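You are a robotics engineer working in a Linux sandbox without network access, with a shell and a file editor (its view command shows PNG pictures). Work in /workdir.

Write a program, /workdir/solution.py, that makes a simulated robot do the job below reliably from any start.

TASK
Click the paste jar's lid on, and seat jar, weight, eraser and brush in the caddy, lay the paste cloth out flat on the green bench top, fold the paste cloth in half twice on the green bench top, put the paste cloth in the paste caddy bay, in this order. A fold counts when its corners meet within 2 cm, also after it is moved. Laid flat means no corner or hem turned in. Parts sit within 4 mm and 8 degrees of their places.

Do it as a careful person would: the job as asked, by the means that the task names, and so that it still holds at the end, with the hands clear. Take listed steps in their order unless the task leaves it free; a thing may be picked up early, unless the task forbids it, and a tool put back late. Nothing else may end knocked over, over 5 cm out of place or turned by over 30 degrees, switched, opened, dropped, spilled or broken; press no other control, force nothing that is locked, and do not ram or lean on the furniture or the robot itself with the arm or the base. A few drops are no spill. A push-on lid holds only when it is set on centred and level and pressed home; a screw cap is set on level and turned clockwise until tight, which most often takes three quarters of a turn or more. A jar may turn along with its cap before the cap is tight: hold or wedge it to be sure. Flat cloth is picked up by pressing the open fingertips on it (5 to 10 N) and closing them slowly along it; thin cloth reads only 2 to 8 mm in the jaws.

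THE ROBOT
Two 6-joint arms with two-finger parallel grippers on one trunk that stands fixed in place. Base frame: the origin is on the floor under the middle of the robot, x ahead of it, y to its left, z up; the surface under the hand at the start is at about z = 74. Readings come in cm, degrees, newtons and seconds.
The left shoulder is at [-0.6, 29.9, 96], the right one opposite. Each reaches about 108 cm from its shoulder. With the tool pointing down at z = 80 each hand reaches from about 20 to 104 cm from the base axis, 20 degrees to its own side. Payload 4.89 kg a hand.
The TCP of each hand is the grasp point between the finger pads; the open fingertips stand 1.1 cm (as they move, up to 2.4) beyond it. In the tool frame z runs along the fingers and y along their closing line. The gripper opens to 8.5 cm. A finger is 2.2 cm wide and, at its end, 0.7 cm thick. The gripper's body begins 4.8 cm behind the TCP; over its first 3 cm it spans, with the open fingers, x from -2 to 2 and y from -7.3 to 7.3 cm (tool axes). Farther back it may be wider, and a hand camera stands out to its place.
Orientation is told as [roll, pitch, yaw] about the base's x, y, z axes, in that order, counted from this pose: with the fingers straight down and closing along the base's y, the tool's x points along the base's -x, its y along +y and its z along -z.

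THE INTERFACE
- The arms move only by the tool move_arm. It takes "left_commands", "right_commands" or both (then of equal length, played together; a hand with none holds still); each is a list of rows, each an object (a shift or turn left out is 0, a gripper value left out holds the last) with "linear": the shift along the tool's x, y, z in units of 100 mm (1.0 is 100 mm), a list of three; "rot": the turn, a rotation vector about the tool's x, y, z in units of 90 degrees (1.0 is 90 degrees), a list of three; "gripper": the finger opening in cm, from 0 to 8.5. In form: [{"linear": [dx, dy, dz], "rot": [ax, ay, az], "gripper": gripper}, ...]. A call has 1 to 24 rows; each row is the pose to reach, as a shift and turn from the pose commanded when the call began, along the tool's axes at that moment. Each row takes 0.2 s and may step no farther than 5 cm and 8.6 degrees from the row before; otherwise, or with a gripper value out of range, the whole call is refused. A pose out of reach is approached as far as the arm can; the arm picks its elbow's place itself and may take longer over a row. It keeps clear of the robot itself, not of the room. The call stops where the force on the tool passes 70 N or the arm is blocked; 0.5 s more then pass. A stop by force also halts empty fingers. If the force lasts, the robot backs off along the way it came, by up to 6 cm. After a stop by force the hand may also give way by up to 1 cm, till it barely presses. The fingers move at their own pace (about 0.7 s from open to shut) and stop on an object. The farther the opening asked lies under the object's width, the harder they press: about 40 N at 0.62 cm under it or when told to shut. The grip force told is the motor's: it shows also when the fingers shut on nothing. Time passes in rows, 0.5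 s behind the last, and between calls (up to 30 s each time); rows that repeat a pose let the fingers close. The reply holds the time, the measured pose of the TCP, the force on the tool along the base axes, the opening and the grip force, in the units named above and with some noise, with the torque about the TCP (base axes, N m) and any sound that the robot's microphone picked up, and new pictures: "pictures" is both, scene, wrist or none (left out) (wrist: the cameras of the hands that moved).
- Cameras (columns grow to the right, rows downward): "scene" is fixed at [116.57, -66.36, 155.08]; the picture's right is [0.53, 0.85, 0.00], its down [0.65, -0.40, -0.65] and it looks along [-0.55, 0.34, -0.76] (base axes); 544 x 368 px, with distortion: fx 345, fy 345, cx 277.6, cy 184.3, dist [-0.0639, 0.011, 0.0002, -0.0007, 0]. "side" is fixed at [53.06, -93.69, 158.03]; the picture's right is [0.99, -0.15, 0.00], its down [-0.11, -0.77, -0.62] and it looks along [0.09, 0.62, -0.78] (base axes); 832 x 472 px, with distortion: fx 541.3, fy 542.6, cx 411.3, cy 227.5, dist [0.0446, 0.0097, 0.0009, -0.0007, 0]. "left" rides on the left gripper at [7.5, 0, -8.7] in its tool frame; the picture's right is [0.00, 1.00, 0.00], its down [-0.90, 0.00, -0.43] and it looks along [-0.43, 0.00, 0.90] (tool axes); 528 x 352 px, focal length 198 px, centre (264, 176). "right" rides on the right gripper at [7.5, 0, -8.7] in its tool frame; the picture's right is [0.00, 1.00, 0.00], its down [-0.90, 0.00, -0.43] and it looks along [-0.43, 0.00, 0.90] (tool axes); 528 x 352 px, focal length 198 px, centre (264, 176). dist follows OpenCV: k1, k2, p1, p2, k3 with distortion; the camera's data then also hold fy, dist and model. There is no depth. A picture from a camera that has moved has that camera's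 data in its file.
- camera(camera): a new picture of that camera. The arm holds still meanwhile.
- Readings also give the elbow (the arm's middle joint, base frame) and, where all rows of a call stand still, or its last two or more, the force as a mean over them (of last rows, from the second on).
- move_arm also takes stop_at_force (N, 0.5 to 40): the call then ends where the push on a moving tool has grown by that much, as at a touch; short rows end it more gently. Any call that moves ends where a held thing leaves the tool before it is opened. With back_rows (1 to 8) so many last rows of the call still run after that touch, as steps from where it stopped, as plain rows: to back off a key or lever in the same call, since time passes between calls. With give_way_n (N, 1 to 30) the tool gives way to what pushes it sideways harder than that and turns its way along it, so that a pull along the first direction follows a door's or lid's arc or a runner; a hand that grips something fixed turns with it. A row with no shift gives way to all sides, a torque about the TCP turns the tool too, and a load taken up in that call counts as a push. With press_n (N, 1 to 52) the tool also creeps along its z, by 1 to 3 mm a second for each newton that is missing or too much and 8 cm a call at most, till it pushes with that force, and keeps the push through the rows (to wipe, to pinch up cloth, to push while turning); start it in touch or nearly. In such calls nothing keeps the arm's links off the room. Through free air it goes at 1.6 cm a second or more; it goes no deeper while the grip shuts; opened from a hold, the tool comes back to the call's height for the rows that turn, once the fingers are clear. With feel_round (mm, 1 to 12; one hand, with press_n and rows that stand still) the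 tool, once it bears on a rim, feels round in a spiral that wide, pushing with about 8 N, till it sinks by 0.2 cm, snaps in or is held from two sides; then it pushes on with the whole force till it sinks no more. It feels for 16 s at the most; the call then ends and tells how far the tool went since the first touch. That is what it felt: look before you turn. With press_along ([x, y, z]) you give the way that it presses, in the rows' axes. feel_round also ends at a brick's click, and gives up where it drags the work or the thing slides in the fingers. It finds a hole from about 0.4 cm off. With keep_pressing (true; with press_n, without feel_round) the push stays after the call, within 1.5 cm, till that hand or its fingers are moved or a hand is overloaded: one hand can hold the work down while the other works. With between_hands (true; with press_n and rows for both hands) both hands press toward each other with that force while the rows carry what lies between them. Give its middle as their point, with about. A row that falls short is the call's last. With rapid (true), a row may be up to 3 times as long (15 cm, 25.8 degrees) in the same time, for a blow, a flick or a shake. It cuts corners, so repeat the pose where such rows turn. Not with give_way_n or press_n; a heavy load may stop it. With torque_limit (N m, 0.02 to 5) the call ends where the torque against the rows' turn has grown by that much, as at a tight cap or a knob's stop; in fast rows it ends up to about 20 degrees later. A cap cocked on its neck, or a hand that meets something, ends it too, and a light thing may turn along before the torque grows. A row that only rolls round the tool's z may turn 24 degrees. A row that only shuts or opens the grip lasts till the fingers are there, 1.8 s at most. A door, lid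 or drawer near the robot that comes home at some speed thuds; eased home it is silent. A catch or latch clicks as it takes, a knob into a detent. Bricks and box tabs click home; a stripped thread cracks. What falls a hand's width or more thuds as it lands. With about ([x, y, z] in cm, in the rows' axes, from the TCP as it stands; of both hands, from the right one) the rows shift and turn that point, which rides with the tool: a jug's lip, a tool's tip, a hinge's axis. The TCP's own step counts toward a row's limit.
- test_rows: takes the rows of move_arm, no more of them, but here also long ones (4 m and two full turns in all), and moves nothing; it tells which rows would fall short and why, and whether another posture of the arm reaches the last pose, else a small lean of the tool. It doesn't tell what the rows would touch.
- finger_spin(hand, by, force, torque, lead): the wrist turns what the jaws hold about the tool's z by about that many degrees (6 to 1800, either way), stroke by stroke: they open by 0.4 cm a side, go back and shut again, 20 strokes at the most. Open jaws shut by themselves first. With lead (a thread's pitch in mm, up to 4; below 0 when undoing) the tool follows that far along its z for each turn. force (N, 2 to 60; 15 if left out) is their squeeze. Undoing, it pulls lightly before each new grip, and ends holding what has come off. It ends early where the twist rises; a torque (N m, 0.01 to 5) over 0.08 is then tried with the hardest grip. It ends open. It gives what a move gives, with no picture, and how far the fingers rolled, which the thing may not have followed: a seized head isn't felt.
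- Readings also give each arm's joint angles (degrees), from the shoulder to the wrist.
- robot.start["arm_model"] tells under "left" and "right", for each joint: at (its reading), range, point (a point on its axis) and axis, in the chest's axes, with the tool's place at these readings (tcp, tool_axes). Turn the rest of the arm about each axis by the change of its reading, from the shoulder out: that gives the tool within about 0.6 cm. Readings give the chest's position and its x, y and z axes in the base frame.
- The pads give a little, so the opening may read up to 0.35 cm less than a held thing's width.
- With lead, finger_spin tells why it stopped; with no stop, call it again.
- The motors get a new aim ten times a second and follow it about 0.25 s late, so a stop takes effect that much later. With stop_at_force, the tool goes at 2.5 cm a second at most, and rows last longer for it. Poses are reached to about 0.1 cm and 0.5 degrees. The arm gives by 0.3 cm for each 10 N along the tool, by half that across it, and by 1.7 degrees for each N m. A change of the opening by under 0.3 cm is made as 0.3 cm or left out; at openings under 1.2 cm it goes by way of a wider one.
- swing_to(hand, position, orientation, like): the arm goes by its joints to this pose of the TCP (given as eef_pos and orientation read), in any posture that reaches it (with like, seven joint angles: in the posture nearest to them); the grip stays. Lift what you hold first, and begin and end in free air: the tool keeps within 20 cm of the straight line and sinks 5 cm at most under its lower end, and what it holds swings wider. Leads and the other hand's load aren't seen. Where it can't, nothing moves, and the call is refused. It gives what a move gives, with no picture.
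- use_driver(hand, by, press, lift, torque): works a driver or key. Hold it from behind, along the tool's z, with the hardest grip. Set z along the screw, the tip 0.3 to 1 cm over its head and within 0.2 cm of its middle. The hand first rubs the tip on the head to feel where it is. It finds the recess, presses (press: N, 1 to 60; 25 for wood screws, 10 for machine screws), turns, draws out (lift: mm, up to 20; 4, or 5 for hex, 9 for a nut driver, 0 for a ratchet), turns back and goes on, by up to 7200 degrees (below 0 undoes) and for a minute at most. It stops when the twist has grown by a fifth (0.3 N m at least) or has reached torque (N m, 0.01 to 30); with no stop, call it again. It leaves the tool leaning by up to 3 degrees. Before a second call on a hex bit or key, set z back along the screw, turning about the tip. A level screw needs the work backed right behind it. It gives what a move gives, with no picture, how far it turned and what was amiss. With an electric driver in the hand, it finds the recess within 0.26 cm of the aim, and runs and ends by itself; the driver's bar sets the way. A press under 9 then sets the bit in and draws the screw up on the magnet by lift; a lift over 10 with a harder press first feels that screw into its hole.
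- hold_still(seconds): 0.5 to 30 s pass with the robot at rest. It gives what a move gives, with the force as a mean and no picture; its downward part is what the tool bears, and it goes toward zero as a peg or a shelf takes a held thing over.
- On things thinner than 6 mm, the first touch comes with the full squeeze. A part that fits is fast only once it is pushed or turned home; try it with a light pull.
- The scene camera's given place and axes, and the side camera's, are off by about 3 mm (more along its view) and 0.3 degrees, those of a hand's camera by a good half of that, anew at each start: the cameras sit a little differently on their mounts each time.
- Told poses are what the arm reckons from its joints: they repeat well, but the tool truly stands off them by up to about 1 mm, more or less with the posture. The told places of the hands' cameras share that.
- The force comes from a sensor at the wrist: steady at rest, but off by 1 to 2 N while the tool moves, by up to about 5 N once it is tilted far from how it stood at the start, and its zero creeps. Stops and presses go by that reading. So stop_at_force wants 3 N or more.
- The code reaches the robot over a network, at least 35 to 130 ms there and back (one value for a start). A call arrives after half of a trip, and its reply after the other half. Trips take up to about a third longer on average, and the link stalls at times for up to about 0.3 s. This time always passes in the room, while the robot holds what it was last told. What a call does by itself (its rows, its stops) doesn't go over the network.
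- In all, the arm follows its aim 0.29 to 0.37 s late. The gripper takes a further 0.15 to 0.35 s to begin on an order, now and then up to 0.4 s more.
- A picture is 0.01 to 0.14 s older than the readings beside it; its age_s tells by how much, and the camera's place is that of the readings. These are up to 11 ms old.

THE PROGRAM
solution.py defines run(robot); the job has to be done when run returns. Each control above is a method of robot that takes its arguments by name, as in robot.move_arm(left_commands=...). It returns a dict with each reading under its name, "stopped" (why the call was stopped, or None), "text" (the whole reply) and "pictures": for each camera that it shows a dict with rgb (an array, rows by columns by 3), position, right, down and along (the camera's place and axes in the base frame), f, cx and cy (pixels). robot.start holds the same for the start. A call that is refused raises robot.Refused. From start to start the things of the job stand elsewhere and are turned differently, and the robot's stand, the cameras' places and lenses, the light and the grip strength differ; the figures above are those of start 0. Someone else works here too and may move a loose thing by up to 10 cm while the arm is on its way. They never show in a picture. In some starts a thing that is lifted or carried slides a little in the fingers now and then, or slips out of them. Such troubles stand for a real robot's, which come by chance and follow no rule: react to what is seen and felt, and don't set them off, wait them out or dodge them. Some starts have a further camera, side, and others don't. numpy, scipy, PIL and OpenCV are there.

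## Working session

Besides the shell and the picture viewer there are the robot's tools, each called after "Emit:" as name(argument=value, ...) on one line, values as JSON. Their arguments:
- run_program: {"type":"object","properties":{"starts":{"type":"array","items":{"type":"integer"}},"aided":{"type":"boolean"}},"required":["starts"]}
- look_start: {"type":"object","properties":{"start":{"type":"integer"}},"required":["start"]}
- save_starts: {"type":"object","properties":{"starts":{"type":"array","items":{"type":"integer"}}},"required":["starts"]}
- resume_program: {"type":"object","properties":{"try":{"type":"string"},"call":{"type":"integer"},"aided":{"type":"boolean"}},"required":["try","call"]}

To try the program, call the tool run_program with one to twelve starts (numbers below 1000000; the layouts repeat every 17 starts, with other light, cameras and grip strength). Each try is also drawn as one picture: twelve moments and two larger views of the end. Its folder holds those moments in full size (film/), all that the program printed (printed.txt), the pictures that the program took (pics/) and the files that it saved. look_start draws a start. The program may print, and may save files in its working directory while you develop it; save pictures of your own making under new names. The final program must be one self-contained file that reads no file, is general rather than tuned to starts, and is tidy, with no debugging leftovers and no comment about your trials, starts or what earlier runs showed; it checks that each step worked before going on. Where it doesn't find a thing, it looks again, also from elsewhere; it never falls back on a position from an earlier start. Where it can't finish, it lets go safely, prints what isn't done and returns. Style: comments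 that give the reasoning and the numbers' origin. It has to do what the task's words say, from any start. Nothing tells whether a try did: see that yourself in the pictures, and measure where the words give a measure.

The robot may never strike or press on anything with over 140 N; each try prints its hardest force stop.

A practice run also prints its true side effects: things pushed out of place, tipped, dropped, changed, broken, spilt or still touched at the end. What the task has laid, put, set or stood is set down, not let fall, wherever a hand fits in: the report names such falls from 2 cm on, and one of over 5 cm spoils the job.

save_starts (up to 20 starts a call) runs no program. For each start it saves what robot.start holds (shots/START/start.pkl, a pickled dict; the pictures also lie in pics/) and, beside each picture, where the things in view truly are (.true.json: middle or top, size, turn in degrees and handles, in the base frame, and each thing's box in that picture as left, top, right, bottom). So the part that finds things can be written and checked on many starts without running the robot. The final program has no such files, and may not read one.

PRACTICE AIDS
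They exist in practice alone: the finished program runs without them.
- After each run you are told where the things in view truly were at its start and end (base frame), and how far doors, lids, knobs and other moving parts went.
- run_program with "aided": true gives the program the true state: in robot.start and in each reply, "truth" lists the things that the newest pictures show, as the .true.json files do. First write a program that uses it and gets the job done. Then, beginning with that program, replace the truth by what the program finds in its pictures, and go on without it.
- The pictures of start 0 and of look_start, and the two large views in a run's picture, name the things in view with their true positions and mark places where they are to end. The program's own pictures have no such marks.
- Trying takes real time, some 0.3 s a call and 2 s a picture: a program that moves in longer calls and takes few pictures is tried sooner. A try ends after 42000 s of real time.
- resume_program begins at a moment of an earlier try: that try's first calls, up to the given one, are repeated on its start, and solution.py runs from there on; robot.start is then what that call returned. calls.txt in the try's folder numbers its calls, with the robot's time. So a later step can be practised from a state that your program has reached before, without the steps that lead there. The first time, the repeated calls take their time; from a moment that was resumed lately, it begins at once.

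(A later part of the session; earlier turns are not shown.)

View /workdir/dev/m1.png

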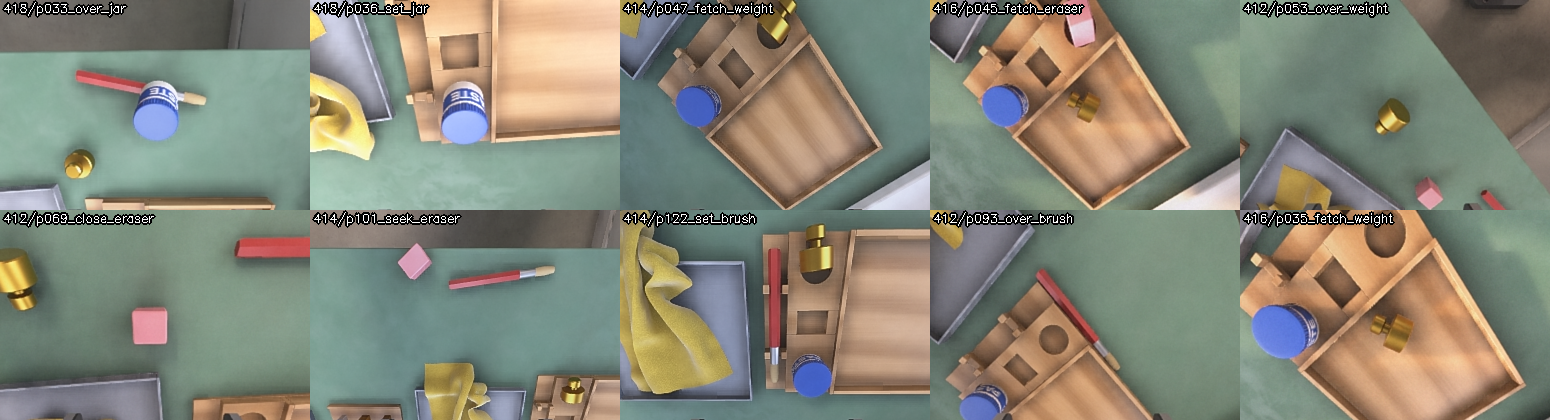

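```bash
cd /workdir; cat mk.sh; wc -l dev/src/*.py; ls runs | tail -5
```

```text
#!/bin/bash
# ./mk.sh -> dev build with logging; ./mk.sh final -> clean build
cd /workdir/dev/src
if [ "$1" = final ]; then cat a_geom.py b_rig.py c_view.py c_fit.py d_things.py d_parts.py e_cloth.py f_run.py | grep -v '#D$' > /workdir/solution.py
else cat a_geom.py b_rig.py c_view.py c_fit.py d_things.py d_parts.py e_cloth.py x_dev.py f_run.py "$@" > /workdir/solution.py; fi
cd /workdir; python3 -m py_compile solution.py; python3 -m pyflakes solution.py 2>/dev/null | head
   71 dev/src/a_geom.py
  258 dev/src/b_rig.py
  142 dev/src/c_fit.py
  122 dev/src/c_view.py
  309 dev/src/d_parts.py
  199 dev/src/d_things.py
  521 dev/src/e_cloth.py
   99 dev/src/f_run.py
   55 dev/src/x_dev.py
 1776 total
031_start415
031_start416
031_start417
031_start418
031_start419
```

```bash
cd /workdir; cat dev/src/d_parts.py
```

```text
# ---------------------------------------------------------------- the parts

CARRY = 87      # TCP height at which the foot of the held jar passes over all that stands about


@dataclass
class Hold:
    """How a part sits in the jaws."""
    part: Part
    yaw: float      # of the tool, from the part's own turn
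    lean: float     # about the closing line, and kept throughout so that the part stays upright
    width: float
    turn: float     # how the part is to be turned at its goal
    slip: float = 0     # how far the part has shifted along its x in the jaws

    def on(self, pose):
        """The tool's pose for a pose of the part. The pads' point 0.6 cm behind the tips is on the
        part's axis, and their lower corner, 1.1 cm aside, is at the height part.tips."""
        yaw = pose[3] + self.yaw
        axes = tool(yaw, self.lean * unit(yaw))
        height = self.part.tips + 1.1 * abs(axes[2, 0]) - 0.6 * axes[2, 2]
        return pose[:3] + at(-self.slip * unit(pose[3]), height) - (tip_length(self.width) - 0.6) * axes[:, 2], axes

    def finger_room(self, pose, clutter):
        """The least distance from the opened fingers, 2.5 cm out with their links, to clutter."""
        off = np.abs(turned(clutter - pose[:2], -pose[3] - self.yaw)) - [1.1, self.width / 2 + 2.5]
        return np.linalg.norm(np.maximum(off, 0), axis=1).min(initial=9)


class PartsWork:
    """Closing the jar and seating the parts, with the hand whose shoulder is nearer."""

    def __init__(self, rig, caddy):
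        self.rig, self.caddy = rig, caddy
        self.hand = rig.nearer(self.seat_of(JAR))
        self.held = None        # the hold on the part in the jaws
        self.origin = None      # where on the bench that part was found
        self.handled = set()    # the parts that have been in the jaws, and so may have fallen

    def seat_of(self, part):
        return np.array([*placed(np.array([part.seat]), self.caddy)[0], self.caddy[3]])

    def look(self, pose, distance, axes=None):
        return self.rig.look(self.hand, pose[:3] + [0, 0, 1.5], distance, axes, None if self.held else 8.5)

    # -- finding

    def seek(self, *postures):
        """Looks along the bench's front, then from over the part until two looks agree. Returns
        the posture that fits best, its pose and the last view."""
        def best(sight):
            return max(((*sight.find(part), part, sight) for part in postures), key=lambda found: found[0])

        self.rig.tag='seek_'+postures[0].name  #D
        for yaw in (0, 50, -50):
            views = (best(Sight(self.look(np.array([12, y, BENCH]), 36, tool(yaw)))) for y in (-8, -36))
            score, pose, part, sight = max(views, key=lambda view: view[0])
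            for _ in range(3):
                if score < FOUND:
                    break
                self.rig.tag='over_'+part.name  #D
                before = pose
                score, pose, part, sight = best(Sight(self.look(pose, 28)))
                if len(postures)>1: log('postures',[round(sight.find(p)[0],2) for p in postures],self.rig.offset(part.name))  #D
                if score >= FOUND and norm(pose[:2] - before[:2]) < 1.2:
                    return part, pose, sight
            log('seek again',part.name,round(score,2))  #D
        raise Trouble(f"the {part.name} was not found")

    def measure(self, part, pose, axes):
        """A last, close look, with the tool turned as it will be at the part: what error the
        camera has left is then the same at the part and at its goal."""
        self.rig.tag='close_'+part.name  #D
        score, seen = Sight(self.look(pose, 27 if part is BRUSH else 20, axes)).find(part, pose)
        self.rig.err(part.name,seen,score)  #D
        if score < FOUND or norm(seen[:2] - pose[:2]) > 1:
            raise Trouble(f"the {part.name} has been moved")
        return seen

    def measure_caddy(self, part, axes):
        self.rig.tag='caddy_'+part.name  #D
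        for _ in range(3):
            shot = self.look(self.seat_of(part), 21, axes)
            if part is BRUSH:
                self.check_brush(shot)
            pose, share = fit(shot, CADDY, self.caddy, 1.2, 3)
            self.rig.err('caddy',pose,share)  #D
            if share > 0.5:
                self.caddy = pose
                return
            self.caddy = find_caddy(self.look(self.caddy, 45))[0]
        raise Trouble("the caddy was not found again")

    def check_brush(self, shot):
        """The jaws centre the other parts, but the brush can be held anywhere along its handle."""
        point, axes = self.held.on(np.zeros(4))
        here, now = self.rig.pose(self.hand)
        slip = brush_slip(shot, lambda x: here + (np.outer(x, [1, 0, 0]) + [0, 0, BRUSH.height] - point) @ axes @ now.T)
        log('slip',round(slip,1))  #D
        if abs(slip) > 1.2:
            self.held.slip += slip
            raise Trouble("the brush is not held by its middle")

    # -- handling

    def choose_hold(self, part, pose, goal, clutter):
        """The hold with the least lean that reaches both places, given room for the fingers. The
        eraser may be taken by its narrow sides too, though that is tight between its neighbours."""
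        rig, hand, options = self.rig, self.hand, []
        grips = [(yaw, part.width, 0) for yaw in range(0, 360, 180 if part.turns else 15)]
        grips += [(yaw, 3.0, 12) for yaw in (90, 270) if part is ERASER]
        for yaw, width, cost in grips:
            for turn in part.turns or [rig.outward(hand, goal) - goal[3] - yaw]:
                for lean in range(-30, 31, 3):
                    hold = Hold(part, yaw, lean, width, turn)
                    ends = [hold.on(pose + [0, 0, 4, 0]), hold.on(goal + [0, 0, 4, turn])]
                    rolls = [abs(rig.roll(hand, *end)) for end in ends]
                    if max(rolls) < 168 and all(rig.stretch(hand, *end) < rig.SPAN for end in ends):
                        options.append((cost + abs(lean) + 0.03 * sum(rolls) + 4 * rig.window_excess(hand, *ends[0])
                                        + 25 * max(0, 1 - hold.finger_room(pose, clutter)), hold))
        if not options:
            raise Trouble(f"the {part.name} is out of reach")
        return min(options, key=lambda option: option[0])[1]

    def over(self, hold, pose, by):
        """Goes across at the carrying height, and down to a little over a pose of the part."""
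        point, axes = hold.on(pose)
        self.rig.go(self.hand, *[self.rig.within_reach(self.hand, at(p, CARRY), a) for p, a in (self.rig.pose(self.hand), (point, axes))],
                    (point + [0, 0, max(by, 4)], axes), (point + [0, 0, by], axes),
                    grip=None if self.held else hold.width + 1.6)

    def take(self, hold, pose):
        rig, hand, part = self.rig, self.hand, hold.part
        self.over(hold, pose, part.height - part.tips + 0.7)
        rig.go(hand, hold.on(pose), step=1.5, stop_at_force=8)
        if norm(rig.pose(hand)[0] - hold.on(pose)[0]) > 0.4:
            raise Trouble(f"something is in the way at the {part.name}")
        rig.grip(hand, 0)
        log('took',part.name,rig.width(hand),'hold',round(hold.yaw+pose[3]),hold.lean,round(hold.turn))  #D
        if abs(rig.width(hand) - hold.width) > 0.45:
            raise Trouble(f"the {part.name} was missed")
        self.held = hold
        self.handled.add(part)
        rig.shift(hand, [0, 0, 4], step=2)

    def pick(self, part, goal):
        postures = [part]
        if part in self.handled:
            self.fetch_from_caddy(part)
            postures += TOPPLED.get(part, [])
        posture, pose, sight = self.seek(*postures)
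        if posture.toppled:
            self.stand_up(posture, pose, sight.clutter(posture, pose))
            posture, pose, sight = self.seek(*postures)
        if posture.toppled:
            raise Trouble(f"the {part.name} does not stand up")
        hold = self.choose_hold(part, pose, goal, sight.clutter(part, pose))
        self.origin = self.measure(part, pose, hold.on(pose)[1])
        self.take(hold, self.origin)
        return hold

    def lower(self, hold, goal, rim=1.2, tries=10):
        """Lowers the part till it bears, and tells whether it is at the goal's height. The pockets
        leave under 1 mm, so it may land on their rim: the torque then shows on which side, and
        it is tried 1 mm to the other. Sliding it there would drag the caddy along. At any other
        height it has slid or cocked in the jaws."""
        rig, hand = self.rig, self.hand
        point, axes = hold.on(goal)
        to_foot = goal[:3] - point
        self.over(hold, goal, 1.7)
        for _ in range(tries):
            free = rig.load(hand)
            rig.go(hand, (point - [0, 0, 0.6], axes), step=0.3, stop_at_force=4)
            rig.press(hand, 7)
            high = rig.pose(hand)[0][2] - point[2]
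            force, torque = rig.load(hand) - free
            torque -= np.cross(to_foot, force)
            side = np.array([-torque[1], torque[0]])
            log('  touch',round(high,2),force.round(1),(side/max(force[2],1)).round(1),rig.offset(hold.part.name))  #D
            if abs(high - rim) > 0.2:
                return -0.7 < high < 0.5
            point[:2] -= 0.1 * side / max(norm(side), 1e-6)
            rig.go(hand, (rig.pose(hand)[0] + [0, 0, 0.5], axes), (point + [0, 0, high + 0.5], axes))
        return False

    def release(self):
        """Opens by no more than the neighbours in the caddy allow, and goes straight up."""
        rig, hand = self.rig, self.hand
        rig.grip(hand, min(8.5, max(rig.width(hand), self.held.width if self.held else 0) + 0.9))
        self.held = None
        rig.rise(hand, 5)

    def put_back(self):
        """Sets down, by touch, whatever is still held where it was taken from."""
        if self.held and self.rig.width(self.hand) > 0.5:
            self.over(self.held, self.origin, 2.5)
            self.rig.go(self.hand, self.held.on(self.origin - [0, 0, 1, 0]), step=0.4, stop_at_force=4)
        self.release()

    # -- after a fall

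    def fetch_from_caddy(self, part):
        """If the part lies on the caddy, in whatever way, lifts it back to where it was taken from.
        The jaws close across it where it is as wide as it should be and they have room."""
        rig, hand, spot = self.rig, self.hand, self.caddy[:2] - [0, 5]
        others = [(other, self.seat_of(other)) for other in SEATED if other in self.handled - {part}]
        self.rig.tag='fetch_'+part.name  #D
        for distance in (33, 25):
            patch = Sight(self.look(at(spot, BENCH), distance)).on_caddy(part, self.caddy, others)
            if not len(patch):
                return
            spot = patch.mean(0)
        clutter = np.concatenate([placed(BAY_WALL, self.caddy), *[placed(other.shape, pose) for other, pose in others]])

        def flaw(yaw):
            room = Hold(part, yaw, 0, part.width, 0).finger_room(np.array([*spot, 0, 0]), clutter[:, :2])
            return abs(np.ptp(patch @ unit(yaw + 90)) - part.width) - min(room, 1)

        yaw, opening = rig.facing(hand, spot, min(range(0, 180, 10), key=flaw)), part.width + 2.5
        point, axes = rig.reaching(hand, at(spot, BENCH + 8.5), yaw, offset=[0, 0, tip_length(opening)])
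        rig.travel(hand, point, axes, CARRY, grip=opening)
        rig.shift(hand, [0, 0, -8.5], step=1, stop_at_force=5)
        rig.shift(hand, [0, 0, tip_length(part.width) - tip_length(opening) + 0.3])
        rig.grip(hand, 0)
        rig.st(hand,'fetch %s'%spot.round(1))  #D
        if not 0.8 < rig.width(hand) < part.width + 0.4:
            raise Trouble(f"the {part.name} cannot be taken off the caddy")
        rig.travel(hand, point + at(self.origin[:2] - spot, -1), axes, CARRY + 2, step=3)
        rig.shift(hand, [0, 0, -8], step=0.6, stop_at_force=4)
        self.release()

    def stand_up(self, part, pose, clutter):
        """Takes a toppled part from above and tips it by 60 degrees about the closing line. Set down
        so, it settles on its foot. That is done by the edge, where the camera hangs free."""
        rig, hand = self.rig, self.hand
        roll = rig.roll(hand, pose[:3], tool(pose[3]))
        self.origin = pose
        self.take(Hold(part, np.clip(roll, -168, 168) - roll, 0, part.width, 0), pose)
        y = max(np.clip(pose[1] + np.arange(-12, 13, 3), -45, -8),
                key=lambda y: np.abs(clutter[clutter[:, 0] < 13, 1] - y).min(initial=9) - abs(y - pose[1]) / 20)
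        point, axes = slanted(at([8, y], BENCH + 5), 0, 0)
        rig.travel(hand, point, axes, CARRY + 2, step=3)
        rig.shift(hand, [0, 0, -4], step=0.5, stop_at_force=4)
        rig.st(hand,'stand_up')  #D
        rig.grip(hand, part.width + 1.6)
        self.held = None
        rig.shift(hand, [-3, 0, 7], step=2)

    # -- the steps

    def close_jar(self):
        """The lid is home when it snaps. The pads slip on it at about 35 N, so a stiffer one gets
        its last push from the shut fingertips. 4.05 cm is its lower rim's height on the jar."""
        rig, hand = self.rig, self.hand
        if rig.snapped:
            return
        jar = self.seek(OPEN_JAR)[1]
        hold = self.pick(LID, jar + [0, 0, 4.05, 0])
        for _ in range(3):
            jar = self.measure(OPEN_JAR, jar, hold.on(jar + [0, 0, 0, hold.turn])[1])
            goal = jar + [0, 0, 4.05, hold.turn]
            self.lower(hold, goal, OPEN_JAR.height - 4.05, 5)
            rig.press(hand, 30, 4)
            log('  pressed',round(rig.pose(hand)[0][2]-hold.on(goal)[0][2],2),rig.snapped)  #D
            self.release()
            if not rig.snapped:
                axes = hold.on(goal)[1]
                rig.go(hand, (at(jar, BENCH + JAR.height + 1) - tip_length(0) * axes[:, 2], axes), grip=0)
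                rig.shift(hand, [0, 0, -1.5], step=0.4, stop_at_force=4)
                rig.press(hand, 50, 6)
                rig.st(hand,'  pushed')  #D
                rig.rise(hand, 5)
            if rig.snapped:
                return
            self.take(hold, goal)
        raise Trouble("the lid does not snap on")

    def seat(self, part):
        """The part goes along the free front of the bench first, not over the tray and the cloth."""
        rig, hold = self.rig, self.pick(part, self.seat_of(part))
        front = at([min(self.origin[0], 14), max(self.origin[1], part.seat[1])], CARRY)
        rig.travel(self.hand, *rig.within_reach(self.hand, front, rig.pose(self.hand)[1]), CARRY)
        for _ in range(3):
            self.measure_caddy(part, hold.on(self.seat_of(part) + [0, 0, 0, hold.turn])[1])
            goal = self.seat_of(part) + [0, 0, 0, hold.turn]
            if not self.lower(hold, goal):
                break
            self.release()
            self.rig.tag='set_'+part.name  #D
            shot = self.look(goal, 27, hold.on(goal)[1])
            log('SET',part.name,self.rig.offset(part.name))  #D
            if not Sight(shot).shows(part, goal):
                break
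            # The pockets fix the other parts' places, but the brush can lie anywhere along its forks.
            seen = fit(shot, part.shape, goal, 2)[0] if part is BRUSH else goal
            if part is BRUSH: self.rig.err('brush',seen,0)  #D
            if norm(seen[:2] - goal[:2]) < 0.25:
                return
            self.take(hold, seen)
        raise Trouble(f"the {part.name} did not go into its place")

    def displaced(self):
        """The parts that no longer show in their places."""
        self.rig.tag='final'  #D
        sight = Sight(self.look(self.seat_of(ERASER), 30))
        log('FINAL',*[(p.name,round(p.colour(*sight.tints)[sight.body(p.shape,self.seat_of(p))>0].mean(),2),self.rig.offset(p.name)) for p in SEATED])  #D
        return [part for part in SEATED if not sight.shows(part, self.seat_of(part))]
```

```bash
cd /workdir; cat dev/src/d_things.py dev/src/f_run.py dev/src/x_dev.py
```

```text
# ---------------------------------------------------------------- the things

# All sizes are measured from close pictures. The caddy's origin is the middle of its bay;
# its pockets lie in a row on the bay's right, and the brush's forks beyond them.
BAY_WALL = box((-10.6, 10.6), (-10.4, 10.4), 2.8)
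CADDY = np.concatenate([
    BAY_WALL, box((-10, 10), (-9.8, 9.8), 2.8),
    box((-10.6, 10.6), (-20.7, 10.4), 0, foot=True, step=1),
    *[line(a, b, z) for z, y0, y1 in ((2.0, -17.5, -10.4), (0.8, -20.7, -17.5))
      for a, b in (((-10.6, y1), (-10.6, y0)), ((-10.6, y0), (10.6, y0)), ((10.6, y0), (10.6, y1)))],
    ring(2.6, 2.0, centre=(6.8, -13.97)), ring(2.08, 2.0, centre=(-7.16, -13.97)),
    box((-1.84, 1.3), (-16.05, -11.89), 2.0)])
TRAY = np.concatenate([box((-10, 10), (-11.3, 11.3), 1.8), box((-9.7, 9.7), (-11, 11), 1.8),
                       box((-10, 10), (-11.3, 11.3), 0, foot=True, step=1)])


def find_caddy(shot):
    """The caddy's pose and the share of its edges found. A wooden oblong of its size with
    other colours around it is a first guess; the edges decide."""
    ahead = on_level(shot, np.array([shot["cx"], shot["cy"]]), BENCH).round()
    plan = Plan(shot, ahead - 80, ahead + 80, BENCH + 1.5, 1)
    red, blue, _ = tints_off_bench(plan.rgb, plan.seen)
    wood = np.float32(plan.seen & (red > 0.5 * np.percentile(red[plan.seen], 97)) & (blue > -0.35))
    grid, guesses = np.moveaxis(np.mgrid[-24:25, -24:25], 0, -1), []
    for turn in range(-90, 90, 4):
        outside = (np.abs(turned(grid, -turn)) - [10.6, 15.55]).max(-1)
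        body, rim = outside < 0, (outside > 1) & (outside < 4)
        scores = cv2.filter2D(wood, -1, body / body.sum() - rim / rim.sum(), borderType=cv2.BORDER_CONSTANT)
        middle = plan.low + np.unravel_index(scores.argmax(), scores.shape)
        guesses.append((scores.max(), [*middle + turned([0, 5.15], turn), BENCH, turn]))
    guesses.sort(key=lambda guess: -guess[0])
    return max((fit(shot, CADDY, np.array(guess), 2.5, 4, rows=1000) for _, guess in guesses[:8:2]),
               key=lambda found: found[1])


def front_edge(shots, low, high, rows=1000):
    """The x at y = 0 and the turn of the bench's front edge, sought within a box: going inward,
    the picture turns green and light there. Medians pass over whatever hides a part of it."""
    points = []
    for shot in shots:
        plan = Plan(shot, low, high, BENCH, 10, rows)
        red, _, light = tints(ndimage.gaussian_filter(plan.rgb, (2, 5, 0)))
        step = ndimage.gaussian_filter1d(light - 3 * red, 3, 0, order=1)
        step[~ndimage.binary_erosion(plan.seen, iterations=8)] = 0
        points += [(plan.x[column.argmax(), 0], y) for y, column in zip(plan.y[0, ::5], step.T[::5]) if column.max() > 0.01]
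    if len(points) < 40:
        raise Trouble("the bench's front edge is not to be seen")
    slope, x = siegelslopes(*np.transpose(points))
    return x, -np.degrees(np.arctan(slope))


@dataclass(eq=False)
class Part:
    name: str
    shape: np.ndarray       # its edges, turned as it lies in the caddy, the origin at its foot
    height: float
    colour: Callable        # of its top, from the tints relative to the bench
    width: float = 0        # between the jaws
    tips: float = 0         # height of the fingertips over its foot, clear of the pocket's rim
    seat: tuple = ()        # where its foot belongs in the caddy
    turns: tuple = ()       # the turns at which it looks the same; none if it is round
    tinted: np.ndarray = None   # the edges of what has that colour, where not all of it does
    toppled: bool = False


def is_blue(red, blue, light):
    return (blue > 0.3) & (red < 0.25)


LID = Part("lid", np.concatenate([ring(2.6, 1.15), ring(2.6, 0, foot=True)]), 1.2, is_blue, 5.2, 0.2)
OPEN_JAR = Part("jar", np.concatenate([ring(2.4, 4.8), ring(2.5, 0.1, foot=True)]), 4.8,
                lambda red, blue, light: (abs(red - 0.24) < 0.15) & (abs(blue - 0.1) < 0.2) & (light > -0.2))
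JAR = Part("jar", np.concatenate([ring(2.6, 5.25), ring(2.5, 0.1, foot=True)]), 5.3, is_blue,
           5.2, 3.1, (6.8, -13.97, 0.8))
WEIGHT = Part("weight", np.concatenate([ring(2, 2.3), ring(1.05, 4.3)[::2], ring(2, 0.05, foot=True)]), 4.3,
              lambda red, blue, light: (blue < -0.3) & (red > 0.2), 4.0, 1.4, (-7.16, -13.97, 0.8))
ERASER = Part("eraser", np.concatenate([box((-1.5, 1.5), (-2, 2), z, z < 1, 0.3) for z in (2.75, 0.05)]), 2.8,
              lambda red, blue, light: (red > 0.1) & (blue > -0.03) & (light > -0.8),
              4.0, 1.5, (-0.27, -13.97, 0.8), (0, 180))
# The red handle reaches from -8.5 to 3 cm; ferrule and bristles point toward the jar.
BRUSH = Part("brush", np.concatenate([*[line((-8.5, y), (3, y), 0.65) for y in (-0.7, 0.7)],
                                      *[line((x, -0.6), (x, 0.6), 0.8, step=0.15) for x in (-8.5, 3, 5.5, 8.5)]]),
             1.3, lambda red, blue, light: (red > 0.45) & (blue > -0.08) & (light < red - 0.55),
             1.5, 0.2, (0, -19.1, 2.2), (0,))
JAR.tinted, BRUSH.tinted = np.concatenate([ring(2.6, 5.25), ring(2.6, 4.1)]), BRUSH.shape[BRUSH.shape[:, 0] <= 3]
SEATED = (JAR, WEIGHT, ERASER, BRUSH)


def on_its_side(part, grip):
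    """A round part that lies with its top toward +x. Its origin is under the height grip."""
    def tipped(shape):
        return None if shape is None else shape[:, 2::-1] * [1, 1, -1] + [-grip, 0, part.width / 2]

    return replace(part, shape=tipped(part.shape), tinted=tipped(part.tinted), height=part.width,
                   tips=part.width / 2 - 0.9, turns=(0,), toppled=True)


TOPPLED = {JAR: [on_its_side(JAR, 2.6)], WEIGHT: [on_its_side(WEIGHT, 1.3)]}


def brush_slip(shot, spine):
    """How far the held brush has shifted along itself, by where its handle shows between the
    fingers. spine gives the points of its top at distances from its middle, as they should be."""
    marks, slips = np.arange(-12, 12, 0.2), np.arange(-10, 10, 0.2)
    pixels = project(shot, spine(marks))
    red = BRUSH.colour(*sample(np.dstack(tints_off_bench(shot["rgb"] + 1.0)), pixels).T)
    handle = np.abs(marks - slips[:, None] + 2.75) < 5.75
    return slips[((red != handle) & (pixels[:, 1] > 0)).sum(1).argmin()]


FOUND = 0.4     # a part with clear bench all round scores about 0.8


class Sight:
    """A hand's picture, sorted by colour into the green bench and the things on it."""

    def __init__(self, shot):
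        self.shot = shot
        self.tints = tints_off_bench(shot["rgb"][:FINGER_ROW] + 1.0)
        self.things = (self.tints[0] > 0.12) | (np.abs(self.tints[1]) > 0.25)

    def outline_of(self, shape, pose):
        return cv2.convexHull(np.int32(project(self.shot, placed(shape, pose)).clip(-500, 1000)))

    def body(self, shape, pose):
        return cv2.fillConvexPoly(np.zeros(self.things.shape, np.uint8), self.outline_of(shape, pose), 1)

    def shows(self, part, pose):
        """Whether the part's colour fills a good share of its outline at this pose."""
        body = self.body(part.shape, pose) > 0
        return body.any() and part.colour(*self.tints)[body].mean() > 0.3

    def match(self, part, pose):
        """Shifts the part's outline by up to 2 cm to where it is filled with a thing of the right
        colour and has bench around it. Returns a score from 0 to 1 and the pose."""
        body, colour = self.body(part.shape, pose), part.colour(*self.tints)
        if body.sum() < 0.9 * cv2.contourArea(self.outline_of(part.shape, pose)) or not body.any():
            return 0, pose
        rim = cv2.dilate(body, np.ones((9, 9), np.uint8)) - body
        left, top, width, height = cv2.boundingRect(rim | body)
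        reach = round(2 * self.shot["f"] / norm(self.shot["position"] - pose[:3]))

        def mean(image, mask):
            window = np.pad(image, reach, "edge")[top:top + height + 2 * reach, left:left + width + 2 * reach]
            mask = np.float32(mask[top:top + height, left:left + width])
            return cv2.matchTemplate(np.float32(window), mask / max(mask.sum(), 1), cv2.TM_CCORR)

        tinted = self.body(part.tinted, pose) if part.toppled and part.tinted is not None else body
        scores = (mean(self.things, body) ** 2 - mean(self.things, rim)) * np.minimum(mean(colour, tinted) / 0.45, 1)
        if part is BRUSH:
            # So that it isn't seen end for end, the red must lie in the handle and not in the head.
            handle = self.body(part.tinted, pose)
            red = mean(colour, handle) - mean(colour, body > handle)
            scores -= 0.7 * (red.max() - red) + 0.25 * (1 - mean(self.things, body > handle))
        middle = pose[:3] + [0, 0, part.height / 2]
        shift = np.array(np.unravel_index(scores.argmax(), scores.shape)[::-1]) - reach
        moved = on_level(self.shot, project(self.shot, middle) + shift, middle[2])
        return scores.max(), np.array([*moved, *pose[2:]])

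    def guesses(self, part):
        """Poses that would explain the patches of a part's colour on the bench's front half."""
        labels, _ = ndimage.label(ndimage.binary_erosion(part.colour(*self.tints)))
        for label in np.flatnonzero(np.bincount(labels.ravel())[1:] > 15) + 1:
            spot = on_level(self.shot, np.argwhere(labels == label)[:, ::-1] + 0.5, BENCH + 0.7 * part.height)
            spread, ways = np.linalg.eigh(np.cov(spot.T))
            centre, way = spot.mean(0), ways[:, 1]
            if spread[1] > 25 or not (-1 < centre[0] < 40 and -70 < centre[1] < 20):
                continue
            turns = range(0, 360 // len(part.turns), 10) if part.turns else [0]
            offset = (0, 0) if part.tinted is None else part.tinted[:, :2].mean(0)
            for turn in (bearing(way), bearing(-way)) if part is BRUSH else turns:
                yield np.array([*(centre - turned(offset, turn)), BENCH, turn])

    def find(self, part, near=None):
        """A score from 0 to 1 and the pose, fitted to the edges, of a part on the bench."""
        matches = [self.match(part, guess) for guess in (self.guesses(part) if near is None else [near])]
        score, pose = max(matches, key=lambda match: match[0], default=(0, None))
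        if score < FOUND or part.toppled:
            return score, pose
        return score, settle(Edges(self.shot), part.shape, self.match(part, pose)[1], 10 if part.turns else 0)[0]

    def on_caddy(self, part, caddy, others):
        """The places that a part covers somewhere on the caddy: the largest patch of its colour
        that is neither wood nor one of the others, (part, pose). None if its size is wrong."""
        room = cv2.dilate(self.body(CADDY, caddy + [0, 0, 1, 0]), np.ones((9, 9), np.uint8)) > 0
        for other, pose in others:
            room &= cv2.dilate(self.body(other.shape, pose), np.ones((7, 7), np.uint8)) == 0
        red, blue, _ = (tint - np.median(tint[room]) for tint in self.tints)
        patch = largest(ndimage.binary_opening(room & part.colour(*self.tints) & (np.hypot(red, blue) > 0.22)))
        patch &= 0.1 < patch.sum() / max(1, self.body(part.shape, caddy - [0, 5, 0, 0]).sum()) < 2
        return on_level(self.shot, np.argwhere(patch)[:, ::-1] + 0.5, BENCH + 0.8 + 0.7 * part.height)

    def clutter(self, part, pose):
        """Places around a part where something else is on the bench."""
        others = ndimage.binary_opening(self.things) & (cv2.dilate(self.body(part.shape, pose), np.ones((9, 9), np.uint8)) == 0)
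        places = on_level(self.shot, np.argwhere(others)[::3, ::-1] + 0.5, BENCH + 1.5)
        return places[(np.linalg.norm(places - pose[:2], axis=1) < 25) & (places[:, 0] > 1.5)]


# ---------------------------------------------------------------- the job

def first_views(rig):
    """Every camera as it stands, then the hands' cameras as the wrists turn on the spot."""
    yield from (camera for camera in ("scene", "side", "left", "right") if camera in rig.robot.start["pictures"])
    for roll, hand in itertools.product((-45, 45, -90, 90), OTHER):
        point = rig.pose(hand)[0]
        rig.go(hand, (point, tool(rig.heading(hand, point) + roll)))
        yield hand


def survey(rig):
    """Finds the caddy and sets the working frame: x runs inward from the bench's front edge, y
    to the left from the bay's middle. Returns the caddy's pose in it. A wrong fit finds a third
    of the edges at the most."""
    for camera in first_views(rig):
        caddy, share = find_caddy(rig.picture(camera))
        if share > 0.5:
            rig.reframe(caddy, caddy[3])
            x, turn = front_edge([rig.picture("scene")], (-45, -60), (-15, 10))
            rig.reframe([x, 0], turn)
            return np.array([-x, 0, BENCH, -turn])
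    raise Trouble("the caddy was not found")


def calibrate_hand(rig, parts):
    """A hand's camera sits up to 3 mm off, more than the pockets allow. The caddy's known shape
    shows its error; the edge is then measured again from close by."""
    rig.tag='cal'  #D
    hand, target = parts.hand, parts.seat_of(ERASER)[:3] + [0, 0, 1]
    rig.park(OTHER[hand])
    shots = [rig.look(hand, target, 21, tool(rig.outward(hand, target) + roll)) for roll in (-70, 0, 70)]
    caddy, share, error = calibrate(shots, CADDY, parts.caddy)
    rig.err('caddy',caddy,share); log('cam',hand,error.round(2))  #D
    if share > 0.65:
        parts.caddy, rig.camera_errors[hand] = caddy, error
    rig.tag='edge'  #D
    shots = [rig.look(parts.hand, at([6, y], BENCH), 30, tool(0)) for y in (-15, -50)]
    x, turn = front_edge(shots, (-3, -75), (3, 10), FINGER_ROW)
    rig.reframe([x, 0], turn)
    parts.caddy = np.array([*turned(parts.caddy[:2] - [x, 0], -turn), BENCH, parts.caddy[3] - turn])
    rig.frame_err()  #D


def persist(step, tidy, tries=6):
    """Does a step; when it goes wrong, tidies up and starts it afresh."""
    for left in reversed(range(tries)):
        try:
            return step()
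        except Trouble as trouble:
            log('TROUBLE',trouble)  #D
            tidy()
            if not left:
                raise


def work(rig, parts, to_do):
    """The job's steps in their order. Each is struck off the list once it has been checked."""
    calibrate_hand(rig, parts)
    persist(parts.close_jar, parts.put_back)
    to_do.pop(0)
    for part in SEATED:
        persist(lambda: parts.seat(part), parts.put_back)
        to_do.pop(0)

    cloth = ClothWork(rig, parts.hand, parts.caddy)
    to_do.append("put the tray back")
    try:
        persist(cloth.make_room, cloth.put_down)
        persist(cloth.fold_and_stow, cloth.put_down, 10)
        to_do.pop(0)
    finally:
        persist(cloth.return_tray, cloth.put_down)
        to_do.pop()

    for part in parts.displaced():
        to_do.append(f"seat the {part.name} again")
        persist(lambda: parts.seat(part), parts.put_back)
        to_do.pop()


def run(robot):
    rig = Rig(robot)
    rig = Dev(robot)  #D
    to_do = ["click the lid on", *(f"seat the {part.name}" for part in SEATED),
             "lay the cloth out, fold it twice and put it in the bay"]
    try:
        parts = PartsWork(rig, survey(rig))
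        try:
            work(rig, parts, to_do)
        finally:
            for hand in OTHER:
                rig.park(hand)
    except Trouble as trouble:
        log('ABORT',trouble)  #D
        print(f"Stopped, as {trouble}. Not done: {'; '.join(to_do) or 'take the hands away'}.")
    except Exception:  #D
        import traceback; log(traceback.format_exc())  #D
    rig.finish()  #D
import glob,os,re,pickle,json,time
np.set_printoptions(legacy='1.25',suppress=True)
LIMIT=1000
LOG=open('log.txt','w')
def log(*a): print(*a,file=LOG,flush=True)
def startno():
    m=re.search(r'start(\d+)',os.getcwd()); return int(m.group(1)) if m else None
NAMES={'lid':'jar lid','jar':'paste jar','weight':'brass weight','eraser':'eraser','brush':'paste brush','caddy':'paste caddy bay','tray':'drip tray'}
class Dev(Rig):
    """logs only: nothing of the truth reaches the program"""
    def __init__(s,robot):
        super().__init__(robot); s.truth={}; s.n=0; s.tag='v'; s.ncall=0; s.tr(robot.start); s.t0=time.time()
    def tr(s,o):
        for t in o.get('truth') or []: s.truth[t['name']]=t
    def call(s,c,**a):
        if s.last['time']>LIMIT: raise RuntimeError('dev time limit')
        o=super().call(c,**a); s.tr(o); s.ncall+=1
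        if o.get('stopped') and 'stop_at_force' not in a: log('  STOP',o['time'],o['stopped'][:100])
        for l in o.get('text','').split('\n'):
            if 'short' in l or 'heard' in l: log('  NOTE',o['time'],l[:170])
        return o
    def where(s,n):
        t=s.truth.get(NAMES[n])
        return None if t is None else np.array([*s.local(t.get('centre',t.get('top'))),t['yaw']+90-bearing(s.axes[:,0])])
    def err(s,n,pose,q):
        w=s.where(n)
        log('saw',n,'q%.2f'%q,*([] if w is None else [(pose-w)[:2].round(2),round(wrap(pose[3]-w[3],180),1) if n in('caddy','tray','eraser','brush') else '']))
    def offset(s,n):
        w,c=s.where(n),s.where('caddy'); P={'jar':JAR,'weight':WEIGHT,'eraser':ERASER,'brush':BRUSH}.get(n)
        if w is None or c is None: return ''
        if P is None: return (w-s.where('jar'))[:3].round(1)
        return '%s z%s tilt%s'%((turned(w[:2]-c[:2],-c[3])-P.seat[:2]).round(2),s.truth[NAMES[n]]['foot_top_z'][0],s.truth[NAMES[n]]['tilt'])
    def frame_err(s):
        t=s.truth.get('green bench top')
        if t: log('frame',(s.local(t['top'])[:2]-[40,-49.1]).round(2),round(wrap(t['yaw']+90-bearing(s.axes[:,0])),2),s.shoulder('left')[:2].round(),s.shoulder('right')[:2].round())
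    def corners(s): return s.local(s.truth['paste cloth']['own_corners'])
    def picture(s,c):
        p=dict(super().picture(c)); s.n+=1; q=dict(p); q['truth']=json.loads(json.dumps(s.truth)); q['frame']=(s.origin,bearing(s.axes[:,0])); q['hand']=(c,s.pose(c),s.width(c)) if c in OTHER else None
        if 'paste cloth' in s.truth: q['corners']=s.corners(); q['open']=s.truth['paste cloth']['lies_open']
        pickle.dump(q,open('p%03d_%s.pkl'%(s.n,s.tag),'wb')); return p
    def cam(s,c,tag):
        old,s.tag=s.tag,tag; p=s.picture(c); s.tag=old; return p
    def note(s,tag): s.cam('right',tag); s.cl(tag)
    def st(s,h,tag=''):
        l=s.last; p,R=s.pose(h); y,le=yaw_and_lean(R); log(tag,'t',l['time'],h,p.round(1),round(y),le.round(),'F',l[h+'_contact_force'],'w',l[h+'_grip_width'])
    def cl(s,tag=''):
        if 'paste cloth' not in s.truth: return log(tag)
        log(tag,'|',str((s.corners()-[0,0,74]).round(1).tolist()).replace(', ',' '),s.truth['paste cloth']['lies_open'],round(s.truth['paste cloth']['top_z']-74,1))
    def report(s,tag):
        if 'paste cloth' not in s.truth: return log(tag)
        C=s.corners(); c=C[:,:2].mean(0); log(tag,'|',round(max(norm(p-q) for p in C for q in C),1),c.round(1),str((C-at(c,74)).round(1).tolist()).replace(', ',' '),s.truth['paste cloth']['lies_open'])
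    def finish(s):
        global LIMIT; LIMIT=1e9; s.cam('scene','end'); log('END',s.last['time'],'calls',s.ncall,'real',round(time.time()-s.t0))
```

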